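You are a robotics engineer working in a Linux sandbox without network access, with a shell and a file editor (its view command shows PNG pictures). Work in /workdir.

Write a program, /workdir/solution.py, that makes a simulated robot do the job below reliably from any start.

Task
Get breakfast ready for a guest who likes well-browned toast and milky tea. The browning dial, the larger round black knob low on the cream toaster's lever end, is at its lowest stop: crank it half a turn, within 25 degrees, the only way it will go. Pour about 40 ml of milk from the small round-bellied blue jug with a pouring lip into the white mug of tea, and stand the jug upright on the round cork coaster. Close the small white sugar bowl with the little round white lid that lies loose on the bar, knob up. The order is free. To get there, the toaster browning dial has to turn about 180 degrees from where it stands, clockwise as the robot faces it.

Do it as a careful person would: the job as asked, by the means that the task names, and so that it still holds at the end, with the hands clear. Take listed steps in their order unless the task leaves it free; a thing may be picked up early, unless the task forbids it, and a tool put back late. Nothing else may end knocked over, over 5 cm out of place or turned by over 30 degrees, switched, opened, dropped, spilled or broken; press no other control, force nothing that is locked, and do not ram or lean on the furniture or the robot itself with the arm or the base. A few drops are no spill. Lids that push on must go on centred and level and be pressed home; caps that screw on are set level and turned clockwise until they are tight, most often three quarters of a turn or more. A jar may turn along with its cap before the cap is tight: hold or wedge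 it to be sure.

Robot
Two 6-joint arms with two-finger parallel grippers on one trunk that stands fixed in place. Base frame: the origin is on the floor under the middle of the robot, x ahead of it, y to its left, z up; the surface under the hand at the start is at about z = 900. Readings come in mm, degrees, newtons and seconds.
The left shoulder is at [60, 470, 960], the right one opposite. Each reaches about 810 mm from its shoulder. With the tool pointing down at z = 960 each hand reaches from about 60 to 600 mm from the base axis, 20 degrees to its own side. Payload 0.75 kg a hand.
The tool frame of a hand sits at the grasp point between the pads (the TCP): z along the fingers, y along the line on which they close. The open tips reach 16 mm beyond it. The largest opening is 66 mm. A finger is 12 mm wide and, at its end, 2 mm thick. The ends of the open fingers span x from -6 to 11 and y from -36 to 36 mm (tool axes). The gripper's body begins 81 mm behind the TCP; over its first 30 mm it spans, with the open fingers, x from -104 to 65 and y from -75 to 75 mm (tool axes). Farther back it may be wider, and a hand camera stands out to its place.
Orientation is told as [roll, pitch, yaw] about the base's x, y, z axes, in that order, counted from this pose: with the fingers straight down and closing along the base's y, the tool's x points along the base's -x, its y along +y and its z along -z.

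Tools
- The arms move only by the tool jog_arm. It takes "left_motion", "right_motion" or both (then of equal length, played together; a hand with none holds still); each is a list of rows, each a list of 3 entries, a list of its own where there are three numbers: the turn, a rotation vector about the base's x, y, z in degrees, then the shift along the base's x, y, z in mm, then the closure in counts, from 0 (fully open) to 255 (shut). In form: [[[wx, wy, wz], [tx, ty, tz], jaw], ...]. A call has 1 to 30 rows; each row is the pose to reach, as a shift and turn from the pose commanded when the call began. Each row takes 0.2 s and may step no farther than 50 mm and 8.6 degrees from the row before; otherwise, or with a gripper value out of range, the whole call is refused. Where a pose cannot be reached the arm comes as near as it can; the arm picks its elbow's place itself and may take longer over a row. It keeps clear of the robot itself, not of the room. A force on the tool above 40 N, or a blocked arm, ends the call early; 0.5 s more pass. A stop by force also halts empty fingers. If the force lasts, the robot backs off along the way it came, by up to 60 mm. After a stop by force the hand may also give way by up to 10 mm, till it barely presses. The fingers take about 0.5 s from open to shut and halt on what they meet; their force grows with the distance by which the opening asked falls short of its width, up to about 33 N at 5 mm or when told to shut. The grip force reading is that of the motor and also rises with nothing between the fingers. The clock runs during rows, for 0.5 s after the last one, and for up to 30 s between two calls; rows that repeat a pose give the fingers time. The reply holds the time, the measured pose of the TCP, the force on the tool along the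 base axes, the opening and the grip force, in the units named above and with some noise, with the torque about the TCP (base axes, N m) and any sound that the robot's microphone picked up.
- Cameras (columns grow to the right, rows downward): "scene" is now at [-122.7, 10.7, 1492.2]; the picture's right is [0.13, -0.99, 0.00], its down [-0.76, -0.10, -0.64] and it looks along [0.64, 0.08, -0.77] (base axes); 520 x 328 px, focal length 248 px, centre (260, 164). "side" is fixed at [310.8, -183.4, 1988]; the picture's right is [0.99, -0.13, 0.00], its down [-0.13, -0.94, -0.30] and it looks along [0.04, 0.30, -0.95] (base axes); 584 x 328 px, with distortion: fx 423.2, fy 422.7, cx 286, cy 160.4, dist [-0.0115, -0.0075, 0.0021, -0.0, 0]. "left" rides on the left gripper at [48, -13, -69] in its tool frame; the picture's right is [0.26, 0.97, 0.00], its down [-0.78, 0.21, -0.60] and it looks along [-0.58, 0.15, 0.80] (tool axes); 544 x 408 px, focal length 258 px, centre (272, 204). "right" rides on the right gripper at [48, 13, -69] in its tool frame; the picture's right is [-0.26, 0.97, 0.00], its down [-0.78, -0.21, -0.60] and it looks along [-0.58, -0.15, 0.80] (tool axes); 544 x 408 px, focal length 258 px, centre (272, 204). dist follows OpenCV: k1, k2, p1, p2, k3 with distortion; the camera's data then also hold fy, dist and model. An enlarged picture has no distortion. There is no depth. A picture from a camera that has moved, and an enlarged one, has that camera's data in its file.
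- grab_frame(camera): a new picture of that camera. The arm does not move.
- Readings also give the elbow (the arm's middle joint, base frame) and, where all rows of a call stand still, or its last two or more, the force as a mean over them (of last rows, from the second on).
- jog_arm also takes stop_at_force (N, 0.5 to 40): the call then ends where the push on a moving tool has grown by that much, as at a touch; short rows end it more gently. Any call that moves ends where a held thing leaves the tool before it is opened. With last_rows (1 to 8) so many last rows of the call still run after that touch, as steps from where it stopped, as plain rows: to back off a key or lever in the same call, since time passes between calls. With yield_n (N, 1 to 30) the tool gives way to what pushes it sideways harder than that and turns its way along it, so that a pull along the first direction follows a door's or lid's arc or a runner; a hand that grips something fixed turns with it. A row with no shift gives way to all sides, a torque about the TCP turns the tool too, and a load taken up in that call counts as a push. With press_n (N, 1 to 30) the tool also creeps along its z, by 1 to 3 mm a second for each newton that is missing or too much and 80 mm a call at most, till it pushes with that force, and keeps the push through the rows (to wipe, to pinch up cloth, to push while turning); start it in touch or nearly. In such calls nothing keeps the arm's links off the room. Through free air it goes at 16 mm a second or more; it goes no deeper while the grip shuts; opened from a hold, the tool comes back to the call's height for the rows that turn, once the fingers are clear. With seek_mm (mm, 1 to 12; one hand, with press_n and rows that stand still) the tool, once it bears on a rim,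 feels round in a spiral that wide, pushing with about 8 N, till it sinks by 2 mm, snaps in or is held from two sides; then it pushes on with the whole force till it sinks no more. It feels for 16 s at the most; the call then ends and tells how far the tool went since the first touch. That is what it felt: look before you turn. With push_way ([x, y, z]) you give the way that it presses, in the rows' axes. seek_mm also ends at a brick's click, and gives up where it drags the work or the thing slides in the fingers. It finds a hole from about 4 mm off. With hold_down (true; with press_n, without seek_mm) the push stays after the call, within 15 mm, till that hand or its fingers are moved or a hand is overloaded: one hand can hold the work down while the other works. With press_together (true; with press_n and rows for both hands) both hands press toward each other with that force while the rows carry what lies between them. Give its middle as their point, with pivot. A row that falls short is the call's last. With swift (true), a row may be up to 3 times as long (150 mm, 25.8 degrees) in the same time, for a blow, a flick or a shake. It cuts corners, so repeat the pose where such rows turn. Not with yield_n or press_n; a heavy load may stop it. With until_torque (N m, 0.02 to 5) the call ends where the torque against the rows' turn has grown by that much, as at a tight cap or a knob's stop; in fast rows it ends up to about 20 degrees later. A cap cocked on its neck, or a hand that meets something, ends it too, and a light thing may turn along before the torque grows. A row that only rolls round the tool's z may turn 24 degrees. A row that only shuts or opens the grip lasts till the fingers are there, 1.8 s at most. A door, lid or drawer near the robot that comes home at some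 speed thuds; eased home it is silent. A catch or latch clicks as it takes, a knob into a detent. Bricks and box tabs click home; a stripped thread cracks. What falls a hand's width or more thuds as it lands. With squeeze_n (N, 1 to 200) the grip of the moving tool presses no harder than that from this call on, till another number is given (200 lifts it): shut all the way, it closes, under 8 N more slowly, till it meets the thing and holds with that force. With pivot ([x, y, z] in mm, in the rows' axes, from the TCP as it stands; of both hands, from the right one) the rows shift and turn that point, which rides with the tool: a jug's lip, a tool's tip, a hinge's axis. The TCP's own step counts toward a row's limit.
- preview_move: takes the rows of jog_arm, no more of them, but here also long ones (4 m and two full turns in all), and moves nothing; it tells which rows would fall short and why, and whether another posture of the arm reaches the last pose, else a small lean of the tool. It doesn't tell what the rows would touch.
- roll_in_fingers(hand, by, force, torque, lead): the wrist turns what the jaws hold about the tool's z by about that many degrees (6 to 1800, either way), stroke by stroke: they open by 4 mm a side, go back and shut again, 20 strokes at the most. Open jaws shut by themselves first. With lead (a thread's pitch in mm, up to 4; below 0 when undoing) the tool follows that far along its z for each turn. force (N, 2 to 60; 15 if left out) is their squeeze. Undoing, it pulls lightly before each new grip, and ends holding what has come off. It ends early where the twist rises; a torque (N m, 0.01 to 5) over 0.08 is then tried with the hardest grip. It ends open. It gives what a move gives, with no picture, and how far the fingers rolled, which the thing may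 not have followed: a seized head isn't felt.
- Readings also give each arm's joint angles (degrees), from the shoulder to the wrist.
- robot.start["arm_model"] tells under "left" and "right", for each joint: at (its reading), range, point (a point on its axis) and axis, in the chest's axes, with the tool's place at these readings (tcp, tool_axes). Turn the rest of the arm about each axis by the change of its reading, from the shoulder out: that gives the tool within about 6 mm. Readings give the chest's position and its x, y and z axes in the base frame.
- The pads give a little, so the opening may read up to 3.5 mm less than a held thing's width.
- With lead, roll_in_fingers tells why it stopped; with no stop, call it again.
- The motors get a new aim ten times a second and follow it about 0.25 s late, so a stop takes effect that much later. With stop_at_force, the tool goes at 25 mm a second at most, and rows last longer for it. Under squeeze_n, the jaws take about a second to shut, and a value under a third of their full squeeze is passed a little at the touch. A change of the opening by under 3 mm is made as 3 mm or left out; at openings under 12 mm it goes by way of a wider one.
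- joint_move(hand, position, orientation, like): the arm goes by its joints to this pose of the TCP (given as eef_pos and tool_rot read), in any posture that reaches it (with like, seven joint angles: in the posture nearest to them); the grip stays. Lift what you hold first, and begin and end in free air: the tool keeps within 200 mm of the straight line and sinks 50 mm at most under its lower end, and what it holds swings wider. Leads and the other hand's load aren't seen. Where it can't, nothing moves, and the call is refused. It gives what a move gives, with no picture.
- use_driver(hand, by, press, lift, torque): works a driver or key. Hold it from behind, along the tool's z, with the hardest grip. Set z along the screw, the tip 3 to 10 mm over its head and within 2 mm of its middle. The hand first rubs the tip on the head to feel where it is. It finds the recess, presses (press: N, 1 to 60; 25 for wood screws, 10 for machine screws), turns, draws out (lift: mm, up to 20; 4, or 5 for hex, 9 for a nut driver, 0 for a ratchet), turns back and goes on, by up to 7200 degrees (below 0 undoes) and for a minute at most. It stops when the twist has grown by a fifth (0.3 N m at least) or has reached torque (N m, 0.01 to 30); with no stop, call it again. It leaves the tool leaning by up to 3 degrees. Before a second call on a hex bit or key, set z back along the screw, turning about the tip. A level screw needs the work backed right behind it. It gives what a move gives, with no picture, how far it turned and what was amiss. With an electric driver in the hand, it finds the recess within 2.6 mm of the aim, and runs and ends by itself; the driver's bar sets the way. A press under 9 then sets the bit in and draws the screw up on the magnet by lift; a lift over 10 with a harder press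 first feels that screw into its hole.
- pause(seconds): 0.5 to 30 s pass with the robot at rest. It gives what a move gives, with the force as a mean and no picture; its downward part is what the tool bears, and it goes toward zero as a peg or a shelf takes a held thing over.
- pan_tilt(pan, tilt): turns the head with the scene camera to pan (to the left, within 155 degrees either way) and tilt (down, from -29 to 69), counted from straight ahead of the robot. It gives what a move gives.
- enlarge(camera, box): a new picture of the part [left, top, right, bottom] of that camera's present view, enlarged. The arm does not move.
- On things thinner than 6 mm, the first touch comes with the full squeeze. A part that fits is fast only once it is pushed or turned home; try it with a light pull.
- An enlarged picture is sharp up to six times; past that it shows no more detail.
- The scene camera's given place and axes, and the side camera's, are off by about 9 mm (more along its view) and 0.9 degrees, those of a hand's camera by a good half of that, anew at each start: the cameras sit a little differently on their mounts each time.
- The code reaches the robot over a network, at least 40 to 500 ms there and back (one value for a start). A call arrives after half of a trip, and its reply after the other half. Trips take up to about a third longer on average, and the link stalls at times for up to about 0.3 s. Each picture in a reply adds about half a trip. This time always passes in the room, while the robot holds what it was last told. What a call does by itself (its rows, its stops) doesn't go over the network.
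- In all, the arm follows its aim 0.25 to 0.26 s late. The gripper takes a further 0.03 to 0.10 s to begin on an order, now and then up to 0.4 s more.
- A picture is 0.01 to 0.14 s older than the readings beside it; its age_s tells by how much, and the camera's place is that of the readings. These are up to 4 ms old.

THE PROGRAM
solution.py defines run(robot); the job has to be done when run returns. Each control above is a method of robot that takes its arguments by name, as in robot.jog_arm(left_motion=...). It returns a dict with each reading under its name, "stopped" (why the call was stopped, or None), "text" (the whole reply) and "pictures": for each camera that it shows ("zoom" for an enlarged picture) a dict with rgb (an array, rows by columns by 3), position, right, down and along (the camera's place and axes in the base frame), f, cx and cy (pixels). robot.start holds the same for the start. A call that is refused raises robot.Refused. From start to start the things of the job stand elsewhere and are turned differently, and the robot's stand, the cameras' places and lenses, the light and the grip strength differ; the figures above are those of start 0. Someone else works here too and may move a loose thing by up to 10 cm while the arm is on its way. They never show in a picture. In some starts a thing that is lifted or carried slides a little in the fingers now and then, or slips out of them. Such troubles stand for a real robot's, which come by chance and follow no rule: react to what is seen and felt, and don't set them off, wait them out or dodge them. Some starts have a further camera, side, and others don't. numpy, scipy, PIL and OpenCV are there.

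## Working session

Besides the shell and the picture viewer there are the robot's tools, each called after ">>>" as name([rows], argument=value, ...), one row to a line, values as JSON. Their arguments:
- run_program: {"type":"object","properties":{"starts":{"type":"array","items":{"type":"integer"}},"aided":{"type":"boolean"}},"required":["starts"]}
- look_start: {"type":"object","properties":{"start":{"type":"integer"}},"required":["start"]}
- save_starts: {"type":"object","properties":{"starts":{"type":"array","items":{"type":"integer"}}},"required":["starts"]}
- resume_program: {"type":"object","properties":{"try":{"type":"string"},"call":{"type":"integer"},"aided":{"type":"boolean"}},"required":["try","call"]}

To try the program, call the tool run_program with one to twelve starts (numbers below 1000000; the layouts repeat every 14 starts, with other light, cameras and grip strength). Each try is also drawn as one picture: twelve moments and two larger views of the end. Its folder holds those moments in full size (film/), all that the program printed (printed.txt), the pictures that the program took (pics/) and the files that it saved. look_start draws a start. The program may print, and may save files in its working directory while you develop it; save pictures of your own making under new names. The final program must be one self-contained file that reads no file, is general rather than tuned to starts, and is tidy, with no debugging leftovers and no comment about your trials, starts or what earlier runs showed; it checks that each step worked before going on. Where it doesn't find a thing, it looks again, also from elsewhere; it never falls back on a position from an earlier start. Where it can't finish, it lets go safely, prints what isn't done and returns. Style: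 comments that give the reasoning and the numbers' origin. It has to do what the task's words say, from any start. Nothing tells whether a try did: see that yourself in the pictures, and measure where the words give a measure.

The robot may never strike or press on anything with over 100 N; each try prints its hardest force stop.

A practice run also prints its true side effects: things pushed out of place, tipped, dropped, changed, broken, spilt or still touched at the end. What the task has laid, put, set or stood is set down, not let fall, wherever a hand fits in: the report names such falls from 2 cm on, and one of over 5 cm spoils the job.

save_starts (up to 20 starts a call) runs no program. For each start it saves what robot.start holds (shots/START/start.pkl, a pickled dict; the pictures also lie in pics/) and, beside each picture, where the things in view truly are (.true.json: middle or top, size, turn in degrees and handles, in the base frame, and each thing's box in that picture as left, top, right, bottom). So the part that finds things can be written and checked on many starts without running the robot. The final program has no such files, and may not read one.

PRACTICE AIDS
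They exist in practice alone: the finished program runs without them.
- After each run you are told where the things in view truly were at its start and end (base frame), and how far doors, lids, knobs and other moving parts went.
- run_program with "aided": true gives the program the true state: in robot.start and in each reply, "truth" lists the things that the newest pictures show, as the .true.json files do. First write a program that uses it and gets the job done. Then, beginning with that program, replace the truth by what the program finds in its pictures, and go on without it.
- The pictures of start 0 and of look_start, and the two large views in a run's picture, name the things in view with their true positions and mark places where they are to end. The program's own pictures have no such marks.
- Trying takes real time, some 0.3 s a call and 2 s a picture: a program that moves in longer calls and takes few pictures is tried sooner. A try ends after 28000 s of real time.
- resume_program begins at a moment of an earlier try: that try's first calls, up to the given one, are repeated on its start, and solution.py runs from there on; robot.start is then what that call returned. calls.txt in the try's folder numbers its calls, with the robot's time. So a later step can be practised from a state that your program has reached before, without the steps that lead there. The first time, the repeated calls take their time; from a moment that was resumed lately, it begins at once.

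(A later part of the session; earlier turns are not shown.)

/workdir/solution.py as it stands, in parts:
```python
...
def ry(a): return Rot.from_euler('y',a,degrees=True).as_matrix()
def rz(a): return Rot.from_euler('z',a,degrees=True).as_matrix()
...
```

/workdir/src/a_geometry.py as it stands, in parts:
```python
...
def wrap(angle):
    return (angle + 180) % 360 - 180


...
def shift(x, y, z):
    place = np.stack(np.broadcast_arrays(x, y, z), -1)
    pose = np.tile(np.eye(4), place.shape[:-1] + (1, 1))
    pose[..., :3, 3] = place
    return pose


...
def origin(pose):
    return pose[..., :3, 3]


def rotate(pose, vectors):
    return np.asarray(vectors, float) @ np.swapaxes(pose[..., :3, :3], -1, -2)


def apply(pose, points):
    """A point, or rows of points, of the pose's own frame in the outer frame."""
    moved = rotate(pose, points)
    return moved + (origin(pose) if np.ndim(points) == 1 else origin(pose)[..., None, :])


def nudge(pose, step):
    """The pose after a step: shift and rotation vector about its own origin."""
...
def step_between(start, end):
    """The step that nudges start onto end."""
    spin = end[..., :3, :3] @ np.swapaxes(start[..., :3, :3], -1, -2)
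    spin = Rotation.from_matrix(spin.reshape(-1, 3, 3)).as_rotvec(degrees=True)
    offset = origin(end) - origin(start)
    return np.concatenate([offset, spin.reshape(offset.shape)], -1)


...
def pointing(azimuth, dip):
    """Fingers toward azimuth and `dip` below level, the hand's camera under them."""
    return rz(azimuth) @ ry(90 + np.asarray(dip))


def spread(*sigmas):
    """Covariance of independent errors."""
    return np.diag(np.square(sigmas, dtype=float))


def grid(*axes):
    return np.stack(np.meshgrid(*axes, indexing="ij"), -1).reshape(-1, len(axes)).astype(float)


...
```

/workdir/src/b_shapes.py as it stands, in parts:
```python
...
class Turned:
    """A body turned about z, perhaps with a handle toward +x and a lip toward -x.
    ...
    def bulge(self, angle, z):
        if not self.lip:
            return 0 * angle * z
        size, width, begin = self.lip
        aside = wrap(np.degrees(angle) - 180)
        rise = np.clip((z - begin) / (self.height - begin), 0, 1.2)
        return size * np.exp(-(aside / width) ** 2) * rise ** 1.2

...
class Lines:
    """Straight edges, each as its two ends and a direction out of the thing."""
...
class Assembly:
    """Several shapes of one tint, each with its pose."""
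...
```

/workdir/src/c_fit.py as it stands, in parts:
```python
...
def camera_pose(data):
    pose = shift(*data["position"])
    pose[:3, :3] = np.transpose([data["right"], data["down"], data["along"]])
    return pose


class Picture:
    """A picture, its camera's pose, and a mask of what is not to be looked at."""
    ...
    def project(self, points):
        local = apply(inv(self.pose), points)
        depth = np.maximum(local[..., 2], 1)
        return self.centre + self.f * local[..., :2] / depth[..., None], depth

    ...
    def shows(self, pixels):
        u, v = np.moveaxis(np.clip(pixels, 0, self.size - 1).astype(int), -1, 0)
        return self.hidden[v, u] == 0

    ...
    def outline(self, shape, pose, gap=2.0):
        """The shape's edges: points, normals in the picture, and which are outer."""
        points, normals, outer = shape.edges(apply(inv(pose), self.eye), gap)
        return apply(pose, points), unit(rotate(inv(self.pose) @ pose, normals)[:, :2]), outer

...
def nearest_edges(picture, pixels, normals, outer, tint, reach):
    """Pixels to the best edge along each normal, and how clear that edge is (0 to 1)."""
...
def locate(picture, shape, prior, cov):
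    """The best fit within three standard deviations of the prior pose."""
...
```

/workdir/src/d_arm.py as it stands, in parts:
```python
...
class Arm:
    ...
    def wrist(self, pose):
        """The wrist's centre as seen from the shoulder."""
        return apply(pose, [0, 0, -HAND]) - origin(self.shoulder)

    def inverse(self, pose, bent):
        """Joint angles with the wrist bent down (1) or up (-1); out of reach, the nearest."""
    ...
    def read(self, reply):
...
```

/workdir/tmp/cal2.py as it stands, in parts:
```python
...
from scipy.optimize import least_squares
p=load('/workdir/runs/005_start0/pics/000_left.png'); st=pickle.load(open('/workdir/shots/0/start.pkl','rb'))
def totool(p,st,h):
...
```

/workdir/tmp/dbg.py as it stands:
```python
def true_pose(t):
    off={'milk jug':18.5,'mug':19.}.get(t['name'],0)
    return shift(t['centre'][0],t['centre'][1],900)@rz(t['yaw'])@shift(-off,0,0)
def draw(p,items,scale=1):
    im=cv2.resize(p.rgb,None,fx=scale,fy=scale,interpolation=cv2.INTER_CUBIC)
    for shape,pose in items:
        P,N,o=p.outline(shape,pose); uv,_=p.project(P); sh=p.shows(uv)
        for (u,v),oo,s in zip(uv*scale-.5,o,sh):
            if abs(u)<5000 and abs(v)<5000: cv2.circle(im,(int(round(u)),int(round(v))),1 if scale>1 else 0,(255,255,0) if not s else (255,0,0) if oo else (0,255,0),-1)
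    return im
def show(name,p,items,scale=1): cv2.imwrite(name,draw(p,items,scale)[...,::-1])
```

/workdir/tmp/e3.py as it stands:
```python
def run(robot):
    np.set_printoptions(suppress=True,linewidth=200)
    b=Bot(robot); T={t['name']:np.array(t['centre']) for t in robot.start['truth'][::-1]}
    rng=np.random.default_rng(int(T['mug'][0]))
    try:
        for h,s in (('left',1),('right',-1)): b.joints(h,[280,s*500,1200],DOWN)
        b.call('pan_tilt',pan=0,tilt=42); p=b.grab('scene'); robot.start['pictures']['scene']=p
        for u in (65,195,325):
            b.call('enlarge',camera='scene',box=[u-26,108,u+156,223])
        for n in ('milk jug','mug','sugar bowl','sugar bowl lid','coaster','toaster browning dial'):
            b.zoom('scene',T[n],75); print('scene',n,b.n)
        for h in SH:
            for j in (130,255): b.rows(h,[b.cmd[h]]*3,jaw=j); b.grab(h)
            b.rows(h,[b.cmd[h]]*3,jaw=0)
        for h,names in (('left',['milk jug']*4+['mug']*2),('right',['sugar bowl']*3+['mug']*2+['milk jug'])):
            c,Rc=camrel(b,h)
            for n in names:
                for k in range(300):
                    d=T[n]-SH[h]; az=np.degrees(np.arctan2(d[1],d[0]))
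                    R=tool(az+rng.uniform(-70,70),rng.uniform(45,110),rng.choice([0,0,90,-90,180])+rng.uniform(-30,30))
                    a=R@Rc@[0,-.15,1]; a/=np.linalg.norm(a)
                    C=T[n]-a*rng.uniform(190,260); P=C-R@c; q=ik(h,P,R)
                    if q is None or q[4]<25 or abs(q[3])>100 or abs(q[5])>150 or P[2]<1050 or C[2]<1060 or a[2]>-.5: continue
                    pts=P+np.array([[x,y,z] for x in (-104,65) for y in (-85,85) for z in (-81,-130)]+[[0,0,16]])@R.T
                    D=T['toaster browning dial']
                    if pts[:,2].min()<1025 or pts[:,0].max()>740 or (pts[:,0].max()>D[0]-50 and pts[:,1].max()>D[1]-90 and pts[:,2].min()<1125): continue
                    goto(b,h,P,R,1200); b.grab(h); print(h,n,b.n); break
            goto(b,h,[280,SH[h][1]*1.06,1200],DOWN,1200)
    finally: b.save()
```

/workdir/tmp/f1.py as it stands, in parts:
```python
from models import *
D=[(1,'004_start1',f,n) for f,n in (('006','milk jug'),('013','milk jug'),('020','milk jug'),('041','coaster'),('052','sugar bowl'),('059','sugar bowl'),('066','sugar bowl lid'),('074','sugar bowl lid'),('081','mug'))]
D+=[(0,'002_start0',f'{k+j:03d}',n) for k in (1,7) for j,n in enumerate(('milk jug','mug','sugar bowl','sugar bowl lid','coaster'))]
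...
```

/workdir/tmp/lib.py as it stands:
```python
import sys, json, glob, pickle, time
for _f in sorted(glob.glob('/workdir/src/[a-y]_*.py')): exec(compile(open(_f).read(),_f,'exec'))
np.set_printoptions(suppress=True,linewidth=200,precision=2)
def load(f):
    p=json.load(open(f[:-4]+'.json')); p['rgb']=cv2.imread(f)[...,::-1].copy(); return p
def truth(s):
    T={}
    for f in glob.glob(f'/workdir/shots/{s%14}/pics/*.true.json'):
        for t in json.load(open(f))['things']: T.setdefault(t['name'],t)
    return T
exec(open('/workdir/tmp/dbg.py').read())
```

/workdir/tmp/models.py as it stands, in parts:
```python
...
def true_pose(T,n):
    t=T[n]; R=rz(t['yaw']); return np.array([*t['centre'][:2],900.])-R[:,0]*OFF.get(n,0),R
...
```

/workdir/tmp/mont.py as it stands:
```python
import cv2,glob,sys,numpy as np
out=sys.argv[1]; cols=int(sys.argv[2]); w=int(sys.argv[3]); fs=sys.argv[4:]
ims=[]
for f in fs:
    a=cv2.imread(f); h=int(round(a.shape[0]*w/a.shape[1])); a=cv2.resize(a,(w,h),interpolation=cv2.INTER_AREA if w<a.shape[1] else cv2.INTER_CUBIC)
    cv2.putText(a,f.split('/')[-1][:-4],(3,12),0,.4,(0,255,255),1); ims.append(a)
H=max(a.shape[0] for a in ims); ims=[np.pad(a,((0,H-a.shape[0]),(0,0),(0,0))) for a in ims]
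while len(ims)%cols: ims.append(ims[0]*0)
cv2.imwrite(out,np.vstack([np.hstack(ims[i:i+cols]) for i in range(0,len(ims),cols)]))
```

View /workdir/tmp/a.png

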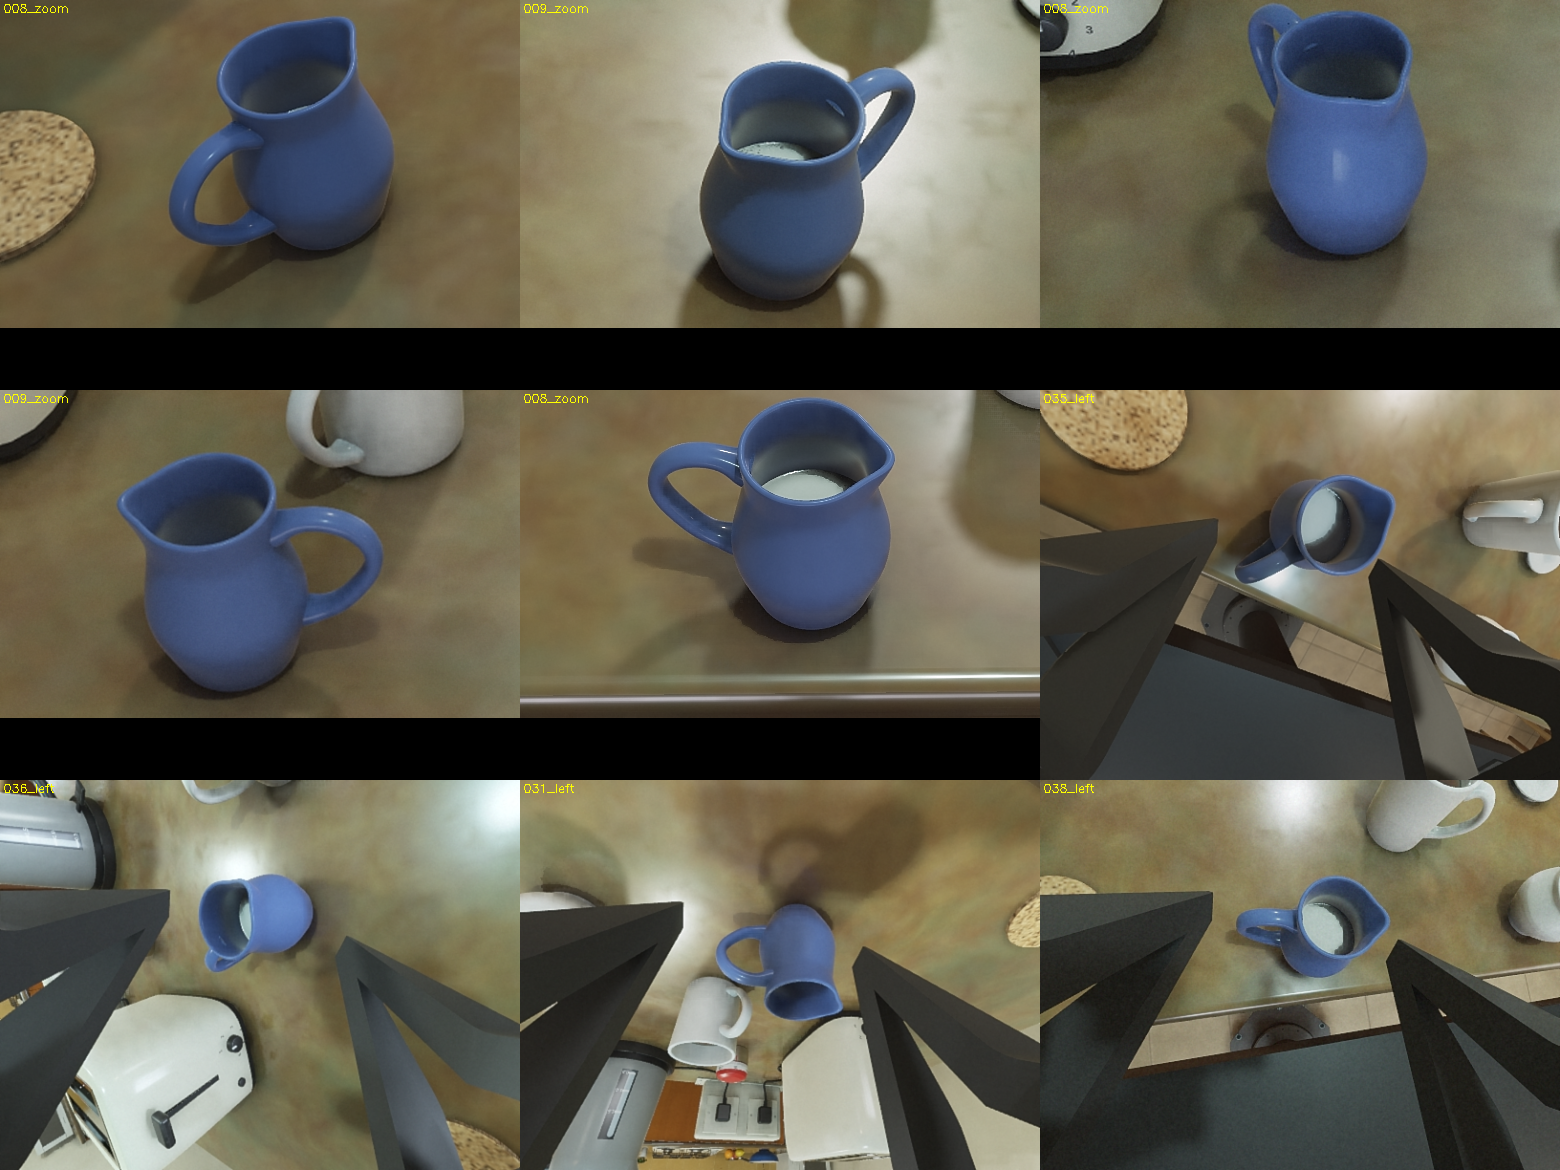

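```bash
cd /workdir/tmp; cat > g2.py <<'E'
from lib import *
prof=np.array(JUG_PROFILE[13:])[::-1]
P=grid(np.arange(-40,40.),np.arange(-40,40.),np.arange(5.5,100)); r=np.hypot(P[:,0],P[:,1])-JUG.bulge(np.arctan2(P[:,1],P[:,0]),P[:,2])
P=P[r<np.interp(P[:,2],prof[:,1],prof[:,0])]
print('level->ml',[(z,int((P[:,2]<z).sum()/1000)) for z in (30,40,45,50,60,70,80,100)])
a=np.radians(np.arange(360)); rr=29+JUG.bulge(a,100); rim=np.c_[rr*np.cos(a),rr*np.sin(a),100+0*a]
for d in (0,25,35):
  o=[]
  for T in range(30,100,5):
    B=ry(T)@rz(180+d); z=apply(B,rim)[:,2]; o.append((T,int((apply(B,P)[:,2]<z.min()).sum()/1000)))
  print(d,o,'lowest at',z.argmin()-180)
class R: pass
r=R(); r.start=pickle.load(open('/workdir/shots/3/start.pkl','rb'))
arms=[Arm(r,s) for s in ('left','right')]
def jugpose(T,d):
    B=ry(T)@rz(180+d)@shift(39,0,-100); X=apply(B,JUG.parts[0]); over=np.hypot(X[:,0]-14,X[:,1])<39+7
    return shift(-14,0,95+max(15,8-X[over,2].min()))@B
print([(T,round(apply(jugpose(T,20),[-39,0,100])[2]-95)) for T in range(30,90,10)])
for s in range(14):
  mug=origin(true_pose(truth(s)['mug'])); o=[]
  for arm in arms:
    oo=[]
    for dm in (0,15,25,35):
      best=(-999,)
      for e,ph in ((25,25),(35,33),(45,48),(55,50)):
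        for sg in (1,-1):
          G=shift(0,0,89)@pointing(180+sg*ph,e)@shift(-3,0,-4)
          al=np.arange(0,360,10.); m=999
          for T in (42,55,70,82):
            tp=shift(*mug)@rz(al)@jugpose(T,sg*dm)@G
            mm=STRETCH-norm(arm.wrist(tp),axis=-1); q=arm.inverse(tp,1); jm=np.minimum(q-LOWEST,HIGHEST-q).min(-1)
            m=np.minimum(m,np.where(jm>0,mm,-99))
          k=m.argmax(); best=max(best,(int(m[k]),e,sg*ph,int(wrap(al[k]))))
      oo.append(best)
    if oo[-1][0]>-20: o.append((arm.side,int(norm(mug[:2]-origin(arm.shoulder)[:2])),oo))
  print(s,*o)
E
python3 g2.py
```

```text
level->ml [(30, 69), (40, 105), (45, 122), (50, 139), (60, 167), (70, 191), (80, 213), (100, 260)]
0 [(30, 211), (35, 200), (40, 185), (45, 168), (50, 145), (55, 119), (60, 91), (65, 65), (70, 41), (75, 22), (80, 8), (85, 0), (90, 0), (95, 0)] lowest at 0
25 [(30, 214), (35, 204), (40, 191), (45, 175), (50, 154), (55, 129), (60, 102), (65, 75), (70, 51), (75, 30), (80, 13), (85, 2), (90, 0), (95, 0)] lowest at -6
35 [(30, 217), (35, 208), (40, 196), (45, 181), (50, 162), (55, 139), (60, 113), (65, 85), (70, 60), (75, 38), (80, 20), (85, 6), (90, 0), (95, 0)] lowest at -9
[(30, 60), (40, 40), (50, 27), (60, 17), (70, 15), (80, 15)]
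0 ('left', 622, [(26, 45, 48, -130), (61, 45, 48, -130), (82, 25, -25, 40), (112, 25, -25, 40)]) ('right', 670, [(-17, 45, 48, -40), (18, 45, 48, -40), (37, 45, 48, -50), (66, 25, -25, 130)])
1 ('right', 640, [(10, 45, 48, -50), (45, 45, 48, -60), (66, 25, 25, -50), (95, 25, 25, -50)])
2 ('right', 612, [(34, 45, 48, -60), (71, 45, 48, -60), (90, 45, 48, -70), (119, 25, -25, 110)])
3 ('left', 708, [(-51, 45, 48, -140), (-16, 45, 48, -150), (4, 25, 25, -140), (34, 25, 25, -140)]) ('right', 541, [(96, 45, -48, 130), (133, 45, 48, -50), (152, 45, 48, -60), (183, 25, 25, -40)])
4 ('right', 676, [(-23, 45, 48, -60), (12, 45, 48, -60), (31, 45, 48, -70), (61, 25, -25, 110)])
5 ('left', 622, [(26, 45, 48, -120), (61, 45, 48, -130), (82, 25, 25, -120), (112, 25, 25, -120)])
6 ('left', 650, [(1, 45, -48, 50), (37, 45, 48, -130), (56, 45, -48, 60), (86, 25, 25, -120)]) ('right', 751, [(-91, 45, 48, -40), (-56, 45, 48, -40), (-36, 25, 25, -40), (-7, 25, 25, -40)])
7 ('left', 646, [(3, 45, 48, -120), (40, 45, 48, -120), (59, 45, 48, -130), (87, 25, -25, 50)])
8 ('left', 731, [(-72, 45, -48, 40), (-37, 45, 48, -140), (-16, 25, -25, 40), (13, 25, 25, -130)]) ('right', 665, [(-13, 45, 48, -50), (23, 45, 48, -50), (42, 45, 48, -60), (70, 25, -25, 120)])
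9 ('right', 575, [(68, 45, 48, -50), (103, 45, 48, -60), (123, 25, 25, -50), (153, 25, 25, -50)])
10 ('left', 689, [(-34, 45, -48, 50), (1, 45, 48, -130), (20, 45, -48, 60), (48, 25, 25, -120)]) ('right', 742, [(-83, 45, -48, 130), (-47, 45, 48, -50), (-28, 45, -48, 140), (1, 25, 25, -40)])
11 ('right', 686, [(-31, 45, -48, 120), (3, 45, 48, -60), (23, 45, -48, 130), (55, 25, 25, -50)])
12 ('left', 711, [(-54, 45, 48, -130), (-19, 45, 48, -130), (0, 45, 48, -140), (31, 25, -25, 40)]) ('right', 681, [(-27, 45, -48, 130), (9, 45, 48, -50), (27, 45, 48, -60), (55, 25, 25, -40)])
13 ('left', 686, [(-31, 45, -48, 30), (3, 45, 48, -150), (23, 35, 33, -140), (54, 25, 25, -140)]) ('right', 533, [(105, 45, 48, -40), (140, 45, 48, -50), (160, 25, 25, -40), (190, 25, 25, -40)])
```

```bash
cd /workdir/tmp; cat > g3.py <<'E'
from lib import *
from scipy.optimize import least_squares
T=truth(3); print(T['toaster browning dial'],T['toaster lever'])
def panel(v):
    r,h,by,bz,br,bh,sy,sw,sz,strip,sx=v
    knob=lambda r,h: Turned([(r,0),(r,h/2),(r,h-1),(r-1,h),(0,h)],BLACK)
    L=[((sx,sy+s*sw,sz),(sx,sy+s*sw,125),(0,s,0)) for s in (1,-1)]+[((sx,sy-sw+1,sz),(sx,sy+sw-1,sz),(0,0,-1)),((0,-20,strip),(0,80,strip),(0,0,1))]
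    return Assembly((knob(r,h),shift(0,0,38)@ry(-90)),(knob(br,bh),shift(0,by,bz)@ry(-90)),(Lines(L,BLACK),np.eye(4)))
def edges(self, eye, gap):
        found = []
        for shape, pose in self.members:
            points, normals, outer = shape.edges(apply(inv(pose), eye), gap/2)
            found.append((apply(pose, points[outer]), rotate(pose, normals[outer]), outer[outer]))
        return [np.concatenate(column) for column in zip(*found)]
Assembly.edges=edges
v=np.array([11,12,60,38,6.3,5,30,3.5,71,18,-.5])
D=[(1,'004_start1',f) for f in ('026_left','027_zoom','033_left','034_zoom')]+[(0,'005_start0','013_zoom'),(2,'005_start2','014_zoom'),(3,'005_start3','013_zoom'),(5,'005_start5','014_zoom'),(13,'005_start13','014_zoom'),(3,'005_start3','036_left'),(3,'005_start3','006_zoom')]
V=[]
for s,run,f in D:
    d=load(f'/workdir/runs/{run}/pics/{f}.png'); p=Picture(d,camera_pose(d)); c=truth(s)['toaster browning dial']['centre']; P=shift(c[0]+6,c[1],900)
    cov=spread(12,12,12,3,3,3) if p.eye[2]<1400 else spread(10,10,10,.9,.9,.9)
    F=locate(p,panel(v),P,cov); V.append([p,P,cov,F.pose]); print(f,F.step,round(F.quality,2))
def base(v,p,pose):
    pts,n,o=p.outline(panel(v),pose); uv,z=p.project(pts); k=p.shows(uv); return uv[k],n[k],z[k]/p.f
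for it in range(5):
    E=[]
    for w in V:
        p,P,cov,pose=w; sh=panel(v); w[3]=Fit(p,sh,pose,P,cov,(2,1.5,1,1)).pose; uv,n,mm=base(v,p,w[3])
        off,c=nearest_edges(p,uv,n,np.ones(len(uv),bool),sh.tint,max(2,1.8/np.median(mm))); E.append((uv+off[:,None]*n,n,c,mm))
    # dense model outlines -> signed distance
    def dist(sh,p,pose,e):
        pts,n,o=p.outline(sh,pose,1.); uv,_=p.project(pts); j=norm(e[0][:,None]-uv[None],axis=-1)-3*(e[1]@n.T); j=j.argmin(1); return np.sum((e[0]-uv[j])*n[j],1)*e[3]
    sh=panel(v); r0=[dist(sh,w[0],w[3],e) for w,e in zip(V,E)]; n=len(v); J=[np.zeros((len(r),n+6*len(V))) for r in r0]
    for i in range(n):
        dv=v.copy(); dv[i]+=.4; s2=panel(dv)
        for k,(w,e) in enumerate(zip(V,E)): J[k][:,i]=np.clip((dist(s2,w[0],w[3],e)-r0[k])/.4,-1.5,1.5)
    pr=[];pj=[]
    for k,(w,e) in enumerate(zip(V,E)):
        for i in range(6): J[k][:,n+6*k+i]=np.clip((dist(sh,w[0],nudge(w[3],.2*np.eye(6)[i]),e)-r0[k])/.2,-3,3)
        a=np.zeros((6,n+6*len(V))); sg=np.sqrt(np.diag(w[2])); a[:,n+6*k:n+6*k+6]=np.diag(1/sg); pj.append(a); pr.append(step_between(w[1],w[3])/sg)
    r=np.concatenate(r0); wt=np.concatenate([e[2] for e in E])/(1+(r/.4)**2)/.6
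    x=np.linalg.lstsq(np.vstack([np.vstack(J)*wt[:,None]]+pj+[np.eye(n,n+6*len(V))/2]),-np.concatenate([r*wt]+pr+[np.zeros(n)]),rcond=None)[0]
    v=v+x[:n]; print(v,np.median(abs(r)))
    for k,w in enumerate(V): w[3]=nudge(w[3],x[n+6*k:n+6*k+6])
for k,w in enumerate(V):
    F=Fit(w[0],panel(v),w[3],w[1],w[2],(1.5,1,1)); print(F.step,round(F.quality,2)); show(f'o_{k}.png',w[0],[(panel(v),F.pose)])
E
time python3 g3.py; python3 mont.py a.png 3 520 o_0.png o_1.png o_3.png o_6.png o_7.png o_9.png
```

```text
Traceback (most recent call last):
  File "/workdir/tmp/g3.py", line 3, in <module>
    T=truth(3); print(T['toaster browning dial'],T['toaster lever'])
                                                 ~^^^^^^^^^^^^^^^^^
KeyError: 'toaster lever'

real	0m0.417s
user	0m0.530s
sys	0m0.065s
[ WARN:0@0.008] global loadsave.cpp:275 findDecoder imread_('o_0.png'): can't open/read file: check file path/integrity
Traceback (most recent call last):
  File "/workdir/tmp/mont.py", line 5, in <module>
    a=cv2.imread(f); h=int(round(a.shape[0]*w/a.shape[1])); a=cv2.resize(a,(w,h),interpolation=cv2.INTER_AREA if w<a.shape[1] else cv2.INTER_CUBIC)
                                 ^^^^^^^
AttributeError: 'NoneType' object has no attribute 'shape'
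```

View /workdir/tmp/a.png

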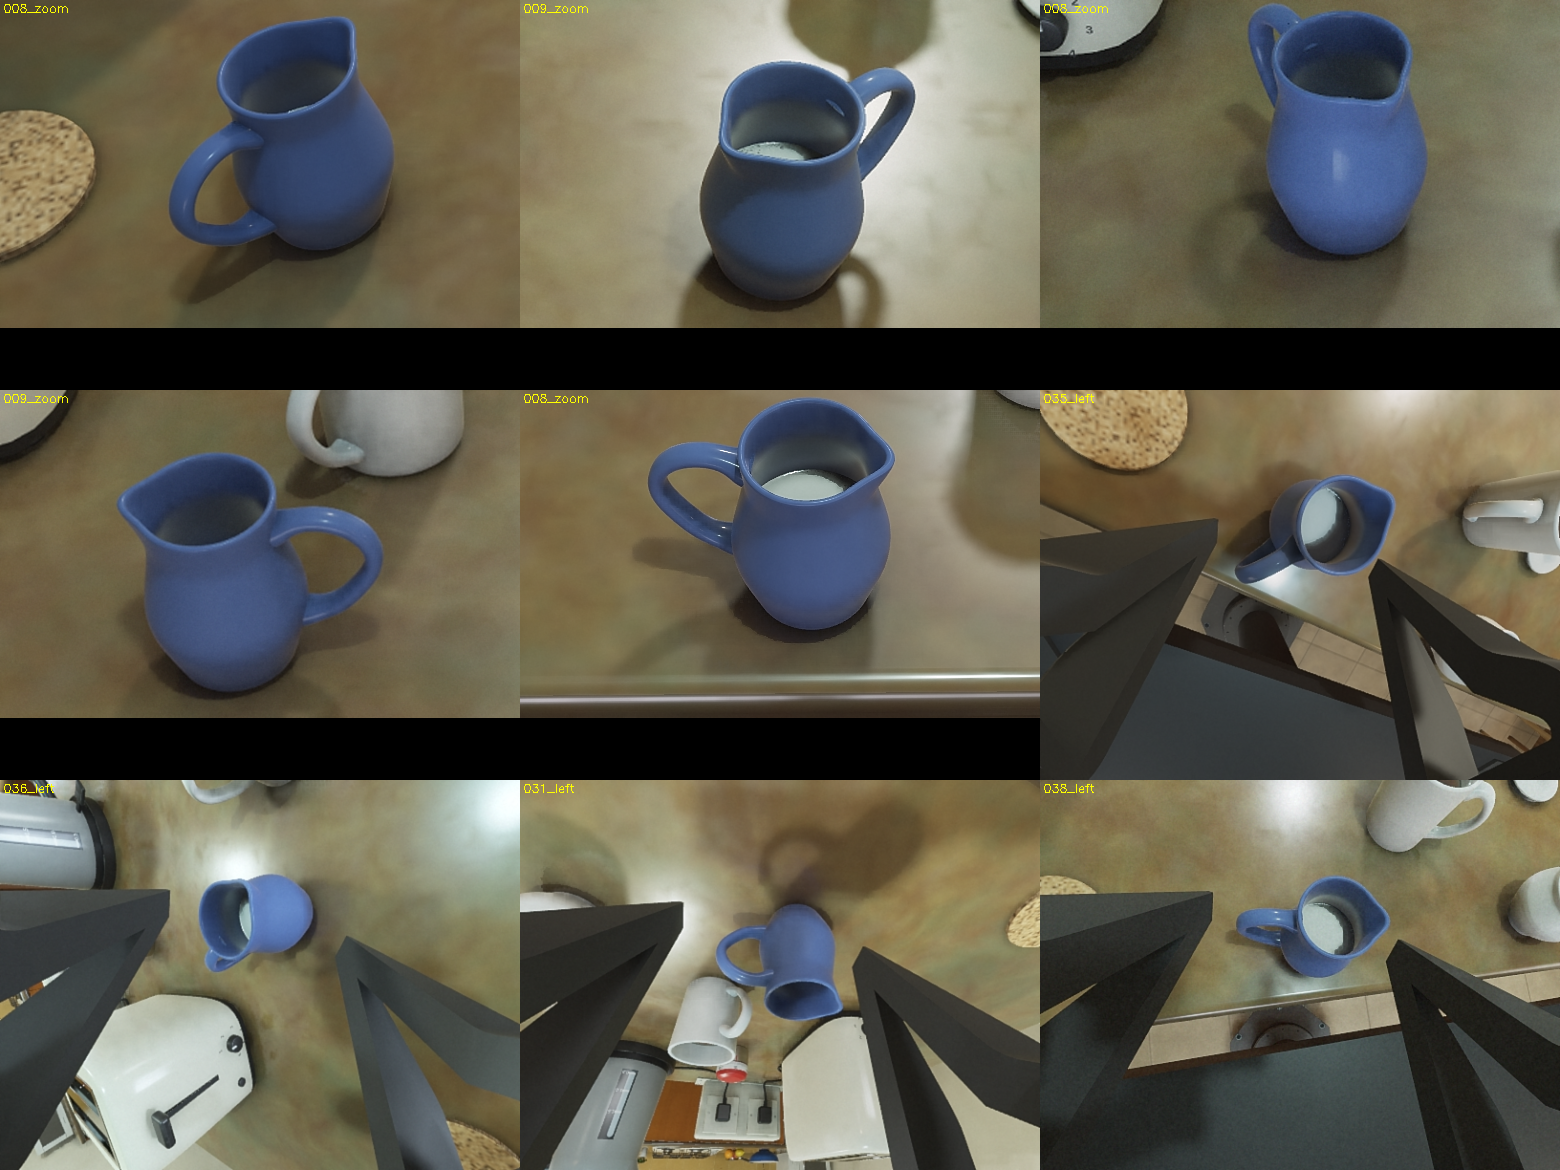

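```bash
cd /workdir/tmp; sed -i 's/^T=truth(3); print/T=truth(13); print/' g3.py; time python3 g3.py && python3 mont.py a.png 3 400 o_0.png o_1.png o_3.png o_6.png o_7.png o_9.png
```

```text
{'name': 'toaster browning dial', 'centre': [532.0, 250.0, 938.0], 'handles': [[531.0, 250.0, 938.0]], 'moves': 'turns', 'axis': [1.0, 0.0, 0.0], 'pivot': [538.0, 250.0, 938.0], 'now': 0.0, 'shut_open': [0.0, 250.0], 'box': [190, 157, 197, 163]} {'name': 'toaster lever', 'centre': [641.0, 280.0, 1026.0], 'handles': [[522.0, 280.0, 1063.0]], 'moves': 'slides', 'axis': [0.0, 0.0, -1.0], 'now': -0.0, 'shut_open': [0.0, 76.0], 'box': [137, 97, 182, 159]}
026_left [ 3.05  4.43 -1.44 -1.33  3.21 -1.  ] 0.76
027_zoom [ 2.6   4.95 -1.42 -0.94  4.52  0.49] 0.94
033_left [ 5.13  3.88  9.53 -1.66 -1.57  0.53] 0.73
034_zoom [ 3.4   6.12 10.63 -2.    3.35  0.72] 0.95
013_zoom [ -0.46 -11.76  -5.68  -0.01   0.05   0.06] 0.6
014_zoom [ -1.3  -17.77  -9.16  -0.06  -0.13   0.17] 0.73
013_zoom [ 15.5  -13.17  11.96   0.1    0.04  -0.01] 0.66
014_zoom [-11.59  -2.82 -10.57   0.39   0.39   0.45] 0.58
014_zoom [ 5.68  2.06 11.77 -0.13  0.09  0.32] 0.67
036_left [ 9.77 -5.85  1.02  0.24  1.08 -1.77] 0.65
006_zoom [ 14.26 -12.95  12.43   0.16   0.    -0.09] 0.62
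[10.89 12.75 59.87 38.09  6.15  5.78 29.86  3.52 70.91 17.51 -1.06] 0.20401880304875394
[10.83 13.33 59.71 38.18  6.07  6.17 29.76  3.54 70.82 17.09 -1.3 ] 0.17972583978198403
[10.8  13.73 59.57 38.26  6.05  6.38 29.7   3.56 70.76 16.81 -1.42] 0.1664149642991928
[10.8  14.03 59.41 38.44  6.06  6.5  29.69  3.57 70.74 16.63 -1.51] 0.15832191283063496
[10.8  14.13 59.39 38.44  6.04  6.35 29.76  3.59 70.67 16.57 -1.22] 0.15121797321545374
[ 4.49  4.   -0.32 -1.75  3.18 -1.77] 0.96
[ 4.71  4.1  -0.43 -1.58  1.94 -1.39] 0.94
[ 8.14  2.8   9.53 -1.36 -0.84  1.07] 0.77
[ 6.55  6.31 10.83 -1.92  1.32  0.49] 0.92
[ -1.12 -12.17  -3.81   0.07   0.16   0.19] 0.67
[ -1.88 -17.98  -7.2   -0.17  -0.05   0.1 ] 0.75
[ 17.34 -13.21  12.07  -0.26  -0.15  -0.23] 0.69
[-10.96  -2.56  -9.65   0.33   0.45   0.5 ] 0.69
[ 6.15  2.53 12.54  0.13  0.1   0.23] 0.73
[ 5.96 -8.68  5.91  0.82  0.32 -1.07] 0.66
[ 15.75 -12.91  12.74  -0.1   -0.25  -0.26] 0.57
real	0m9.702s
user	0m10.252s
sys	0m0.119s
```

View /workdir/tmp/a.png

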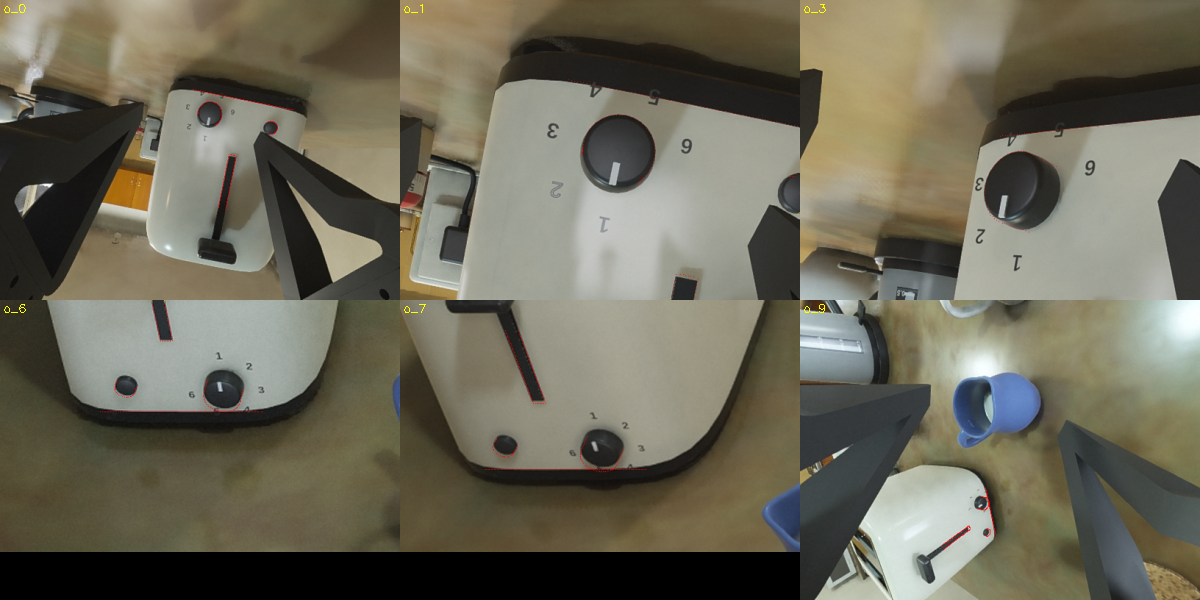

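```bash
cd /workdir/tmp; python3 - <<'E'
import cv2,numpy as np
a=cv2.imread('o_6.png')[30:190,130:340]; b=cv2.imread('o_7.png')[90:250,110:320]; c=cv2.imread('o_3.png')[140:360,200:490]
o=[cv2.resize(x,(525,400),interpolation=cv2.INTER_CUBIC) for x in (a,b,c)]
cv2.imwrite('a.png',np.uint8(255*(np.hstack(o)/255)**.7))
E
```

```text
(no output)
```

View /workdir/tmp/a.png

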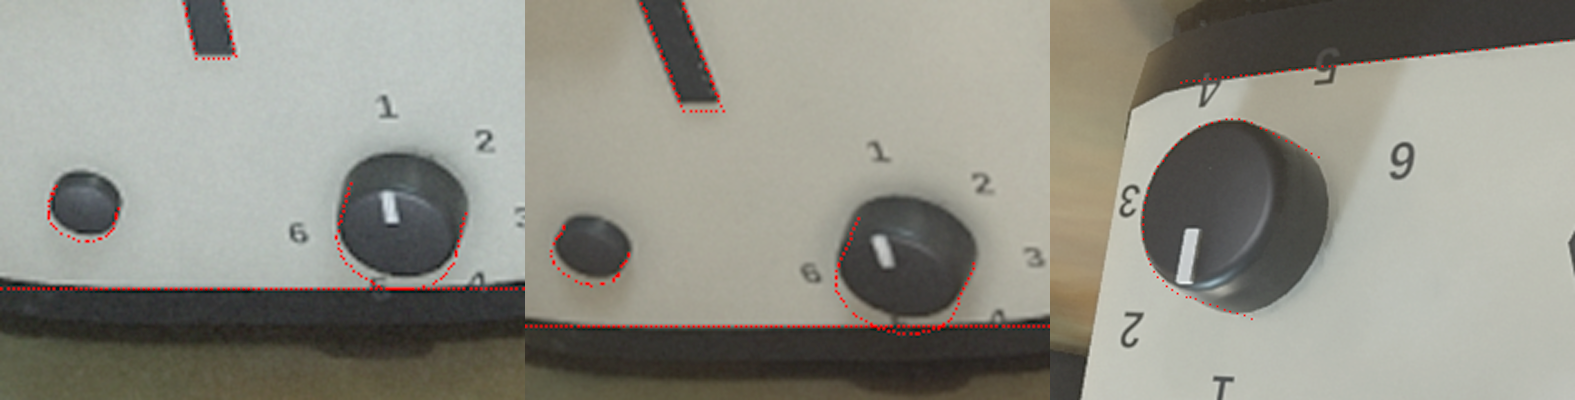

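```bash
cd /workdir/tmp; python3 - <<'E'
s=open('g3.py').read()
s=s.replace("r,h,by,bz,br,bh,sy,sw,sz,strip,sx=v","r,h,by,bz,br,bh,sy,sw,sz,strip,sx,tp=v")
s=s.replace("knob=lambda r,h: Turned([(r,0),(r,h/2),(r,h-1),(r-1,h),(0,h)],BLACK)","knob=lambda r,h,t=0: Turned([(r-3,0),(r-.3,0),(r,.3),(r-t/2,h/2),(r-t,h-1.2),(r-t-1.2,h),(0,h)],BLACK)")
s=s.replace("knob(r,h),","knob(r,h,tp),").replace("v=np.array([11,12,60,38,6.3,5,30,3.5,71,18,-.5])","v=np.array([11.8,11,60,38,6.1,4,30,3.5,71,18,-.5,1.])").replace("T=truth(13); print","0 and print").replace("; print(f,F.step,round(F.quality,2))","")
open('g3.py','w').write(s)
E
python3 g3.py; python3 - <<'E'
import cv2,numpy as np
a=cv2.imread('o_6.png')[30:190,130:340]; b=cv2.imread('o_7.png')[90:250,110:320]; c=cv2.imread('o_3.png')[140:360,200:490]
o=[cv2.resize(x,(400,305),interpolation=cv2.INTER_CUBIC) for x in (a,b,c)]
cv2.imwrite('a.png',np.uint8(255*(np.hstack(o)/255)**.7))
E
```

```text
[11.69 10.85 59.36 38.17  6.04  4.18 29.66  3.5  70.98 17.68 -0.38  1.06] 0.2502283973507097
[11.66  9.88 59.04 38.45  6.08  4.13 29.52  3.52 71.63 17.44 -0.32  0.88] 0.19454729205525118
[11.6   9.6  58.88 38.59  6.13  3.98 29.39  3.54 71.94 17.23 -0.45  0.73] 0.1474091442761609
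[11.56  9.56 58.84 38.65  6.14  4.03 29.33  3.56 72.05 17.11 -0.55  0.68] 0.1150788940652954
[11.54  9.58 58.82 38.66  6.14  4.13 29.26  3.58 72.14 17.01 -0.71  0.65] 0.11229556448608632
[ 5.05  4.86 -0.91 -1.09  1.13  0.1 ] 0.95
[ 4.6   4.35 -0.63 -1.5  -0.83 -1.1 ] 0.99
[10.    0.44  8.52 -2.24 -0.88 -0.14] 0.82
[ 9.72  1.4   9.42 -1.58 -2.13  0.44] 0.86
[ -1.66 -11.53  -3.92  -0.06   0.39  -0.32] 0.87
[ -6.75 -18.89  -3.16  -0.48   0.45  -0.09] 0.95
[ 17.07 -12.7   11.81  -0.24  -0.4   -0.44] 0.91
[-11.58  -2.15  -9.52   0.02   0.97   0.28] 0.87
[ 6.79  3.53 11.66  0.1   0.21  0.42] 0.94
[ 3.29 -9.96  7.73  0.23  0.82 -1.59] 0.69
[ 17.09 -11.77  11.31  -0.09  -0.09  -0.18] 0.61
```

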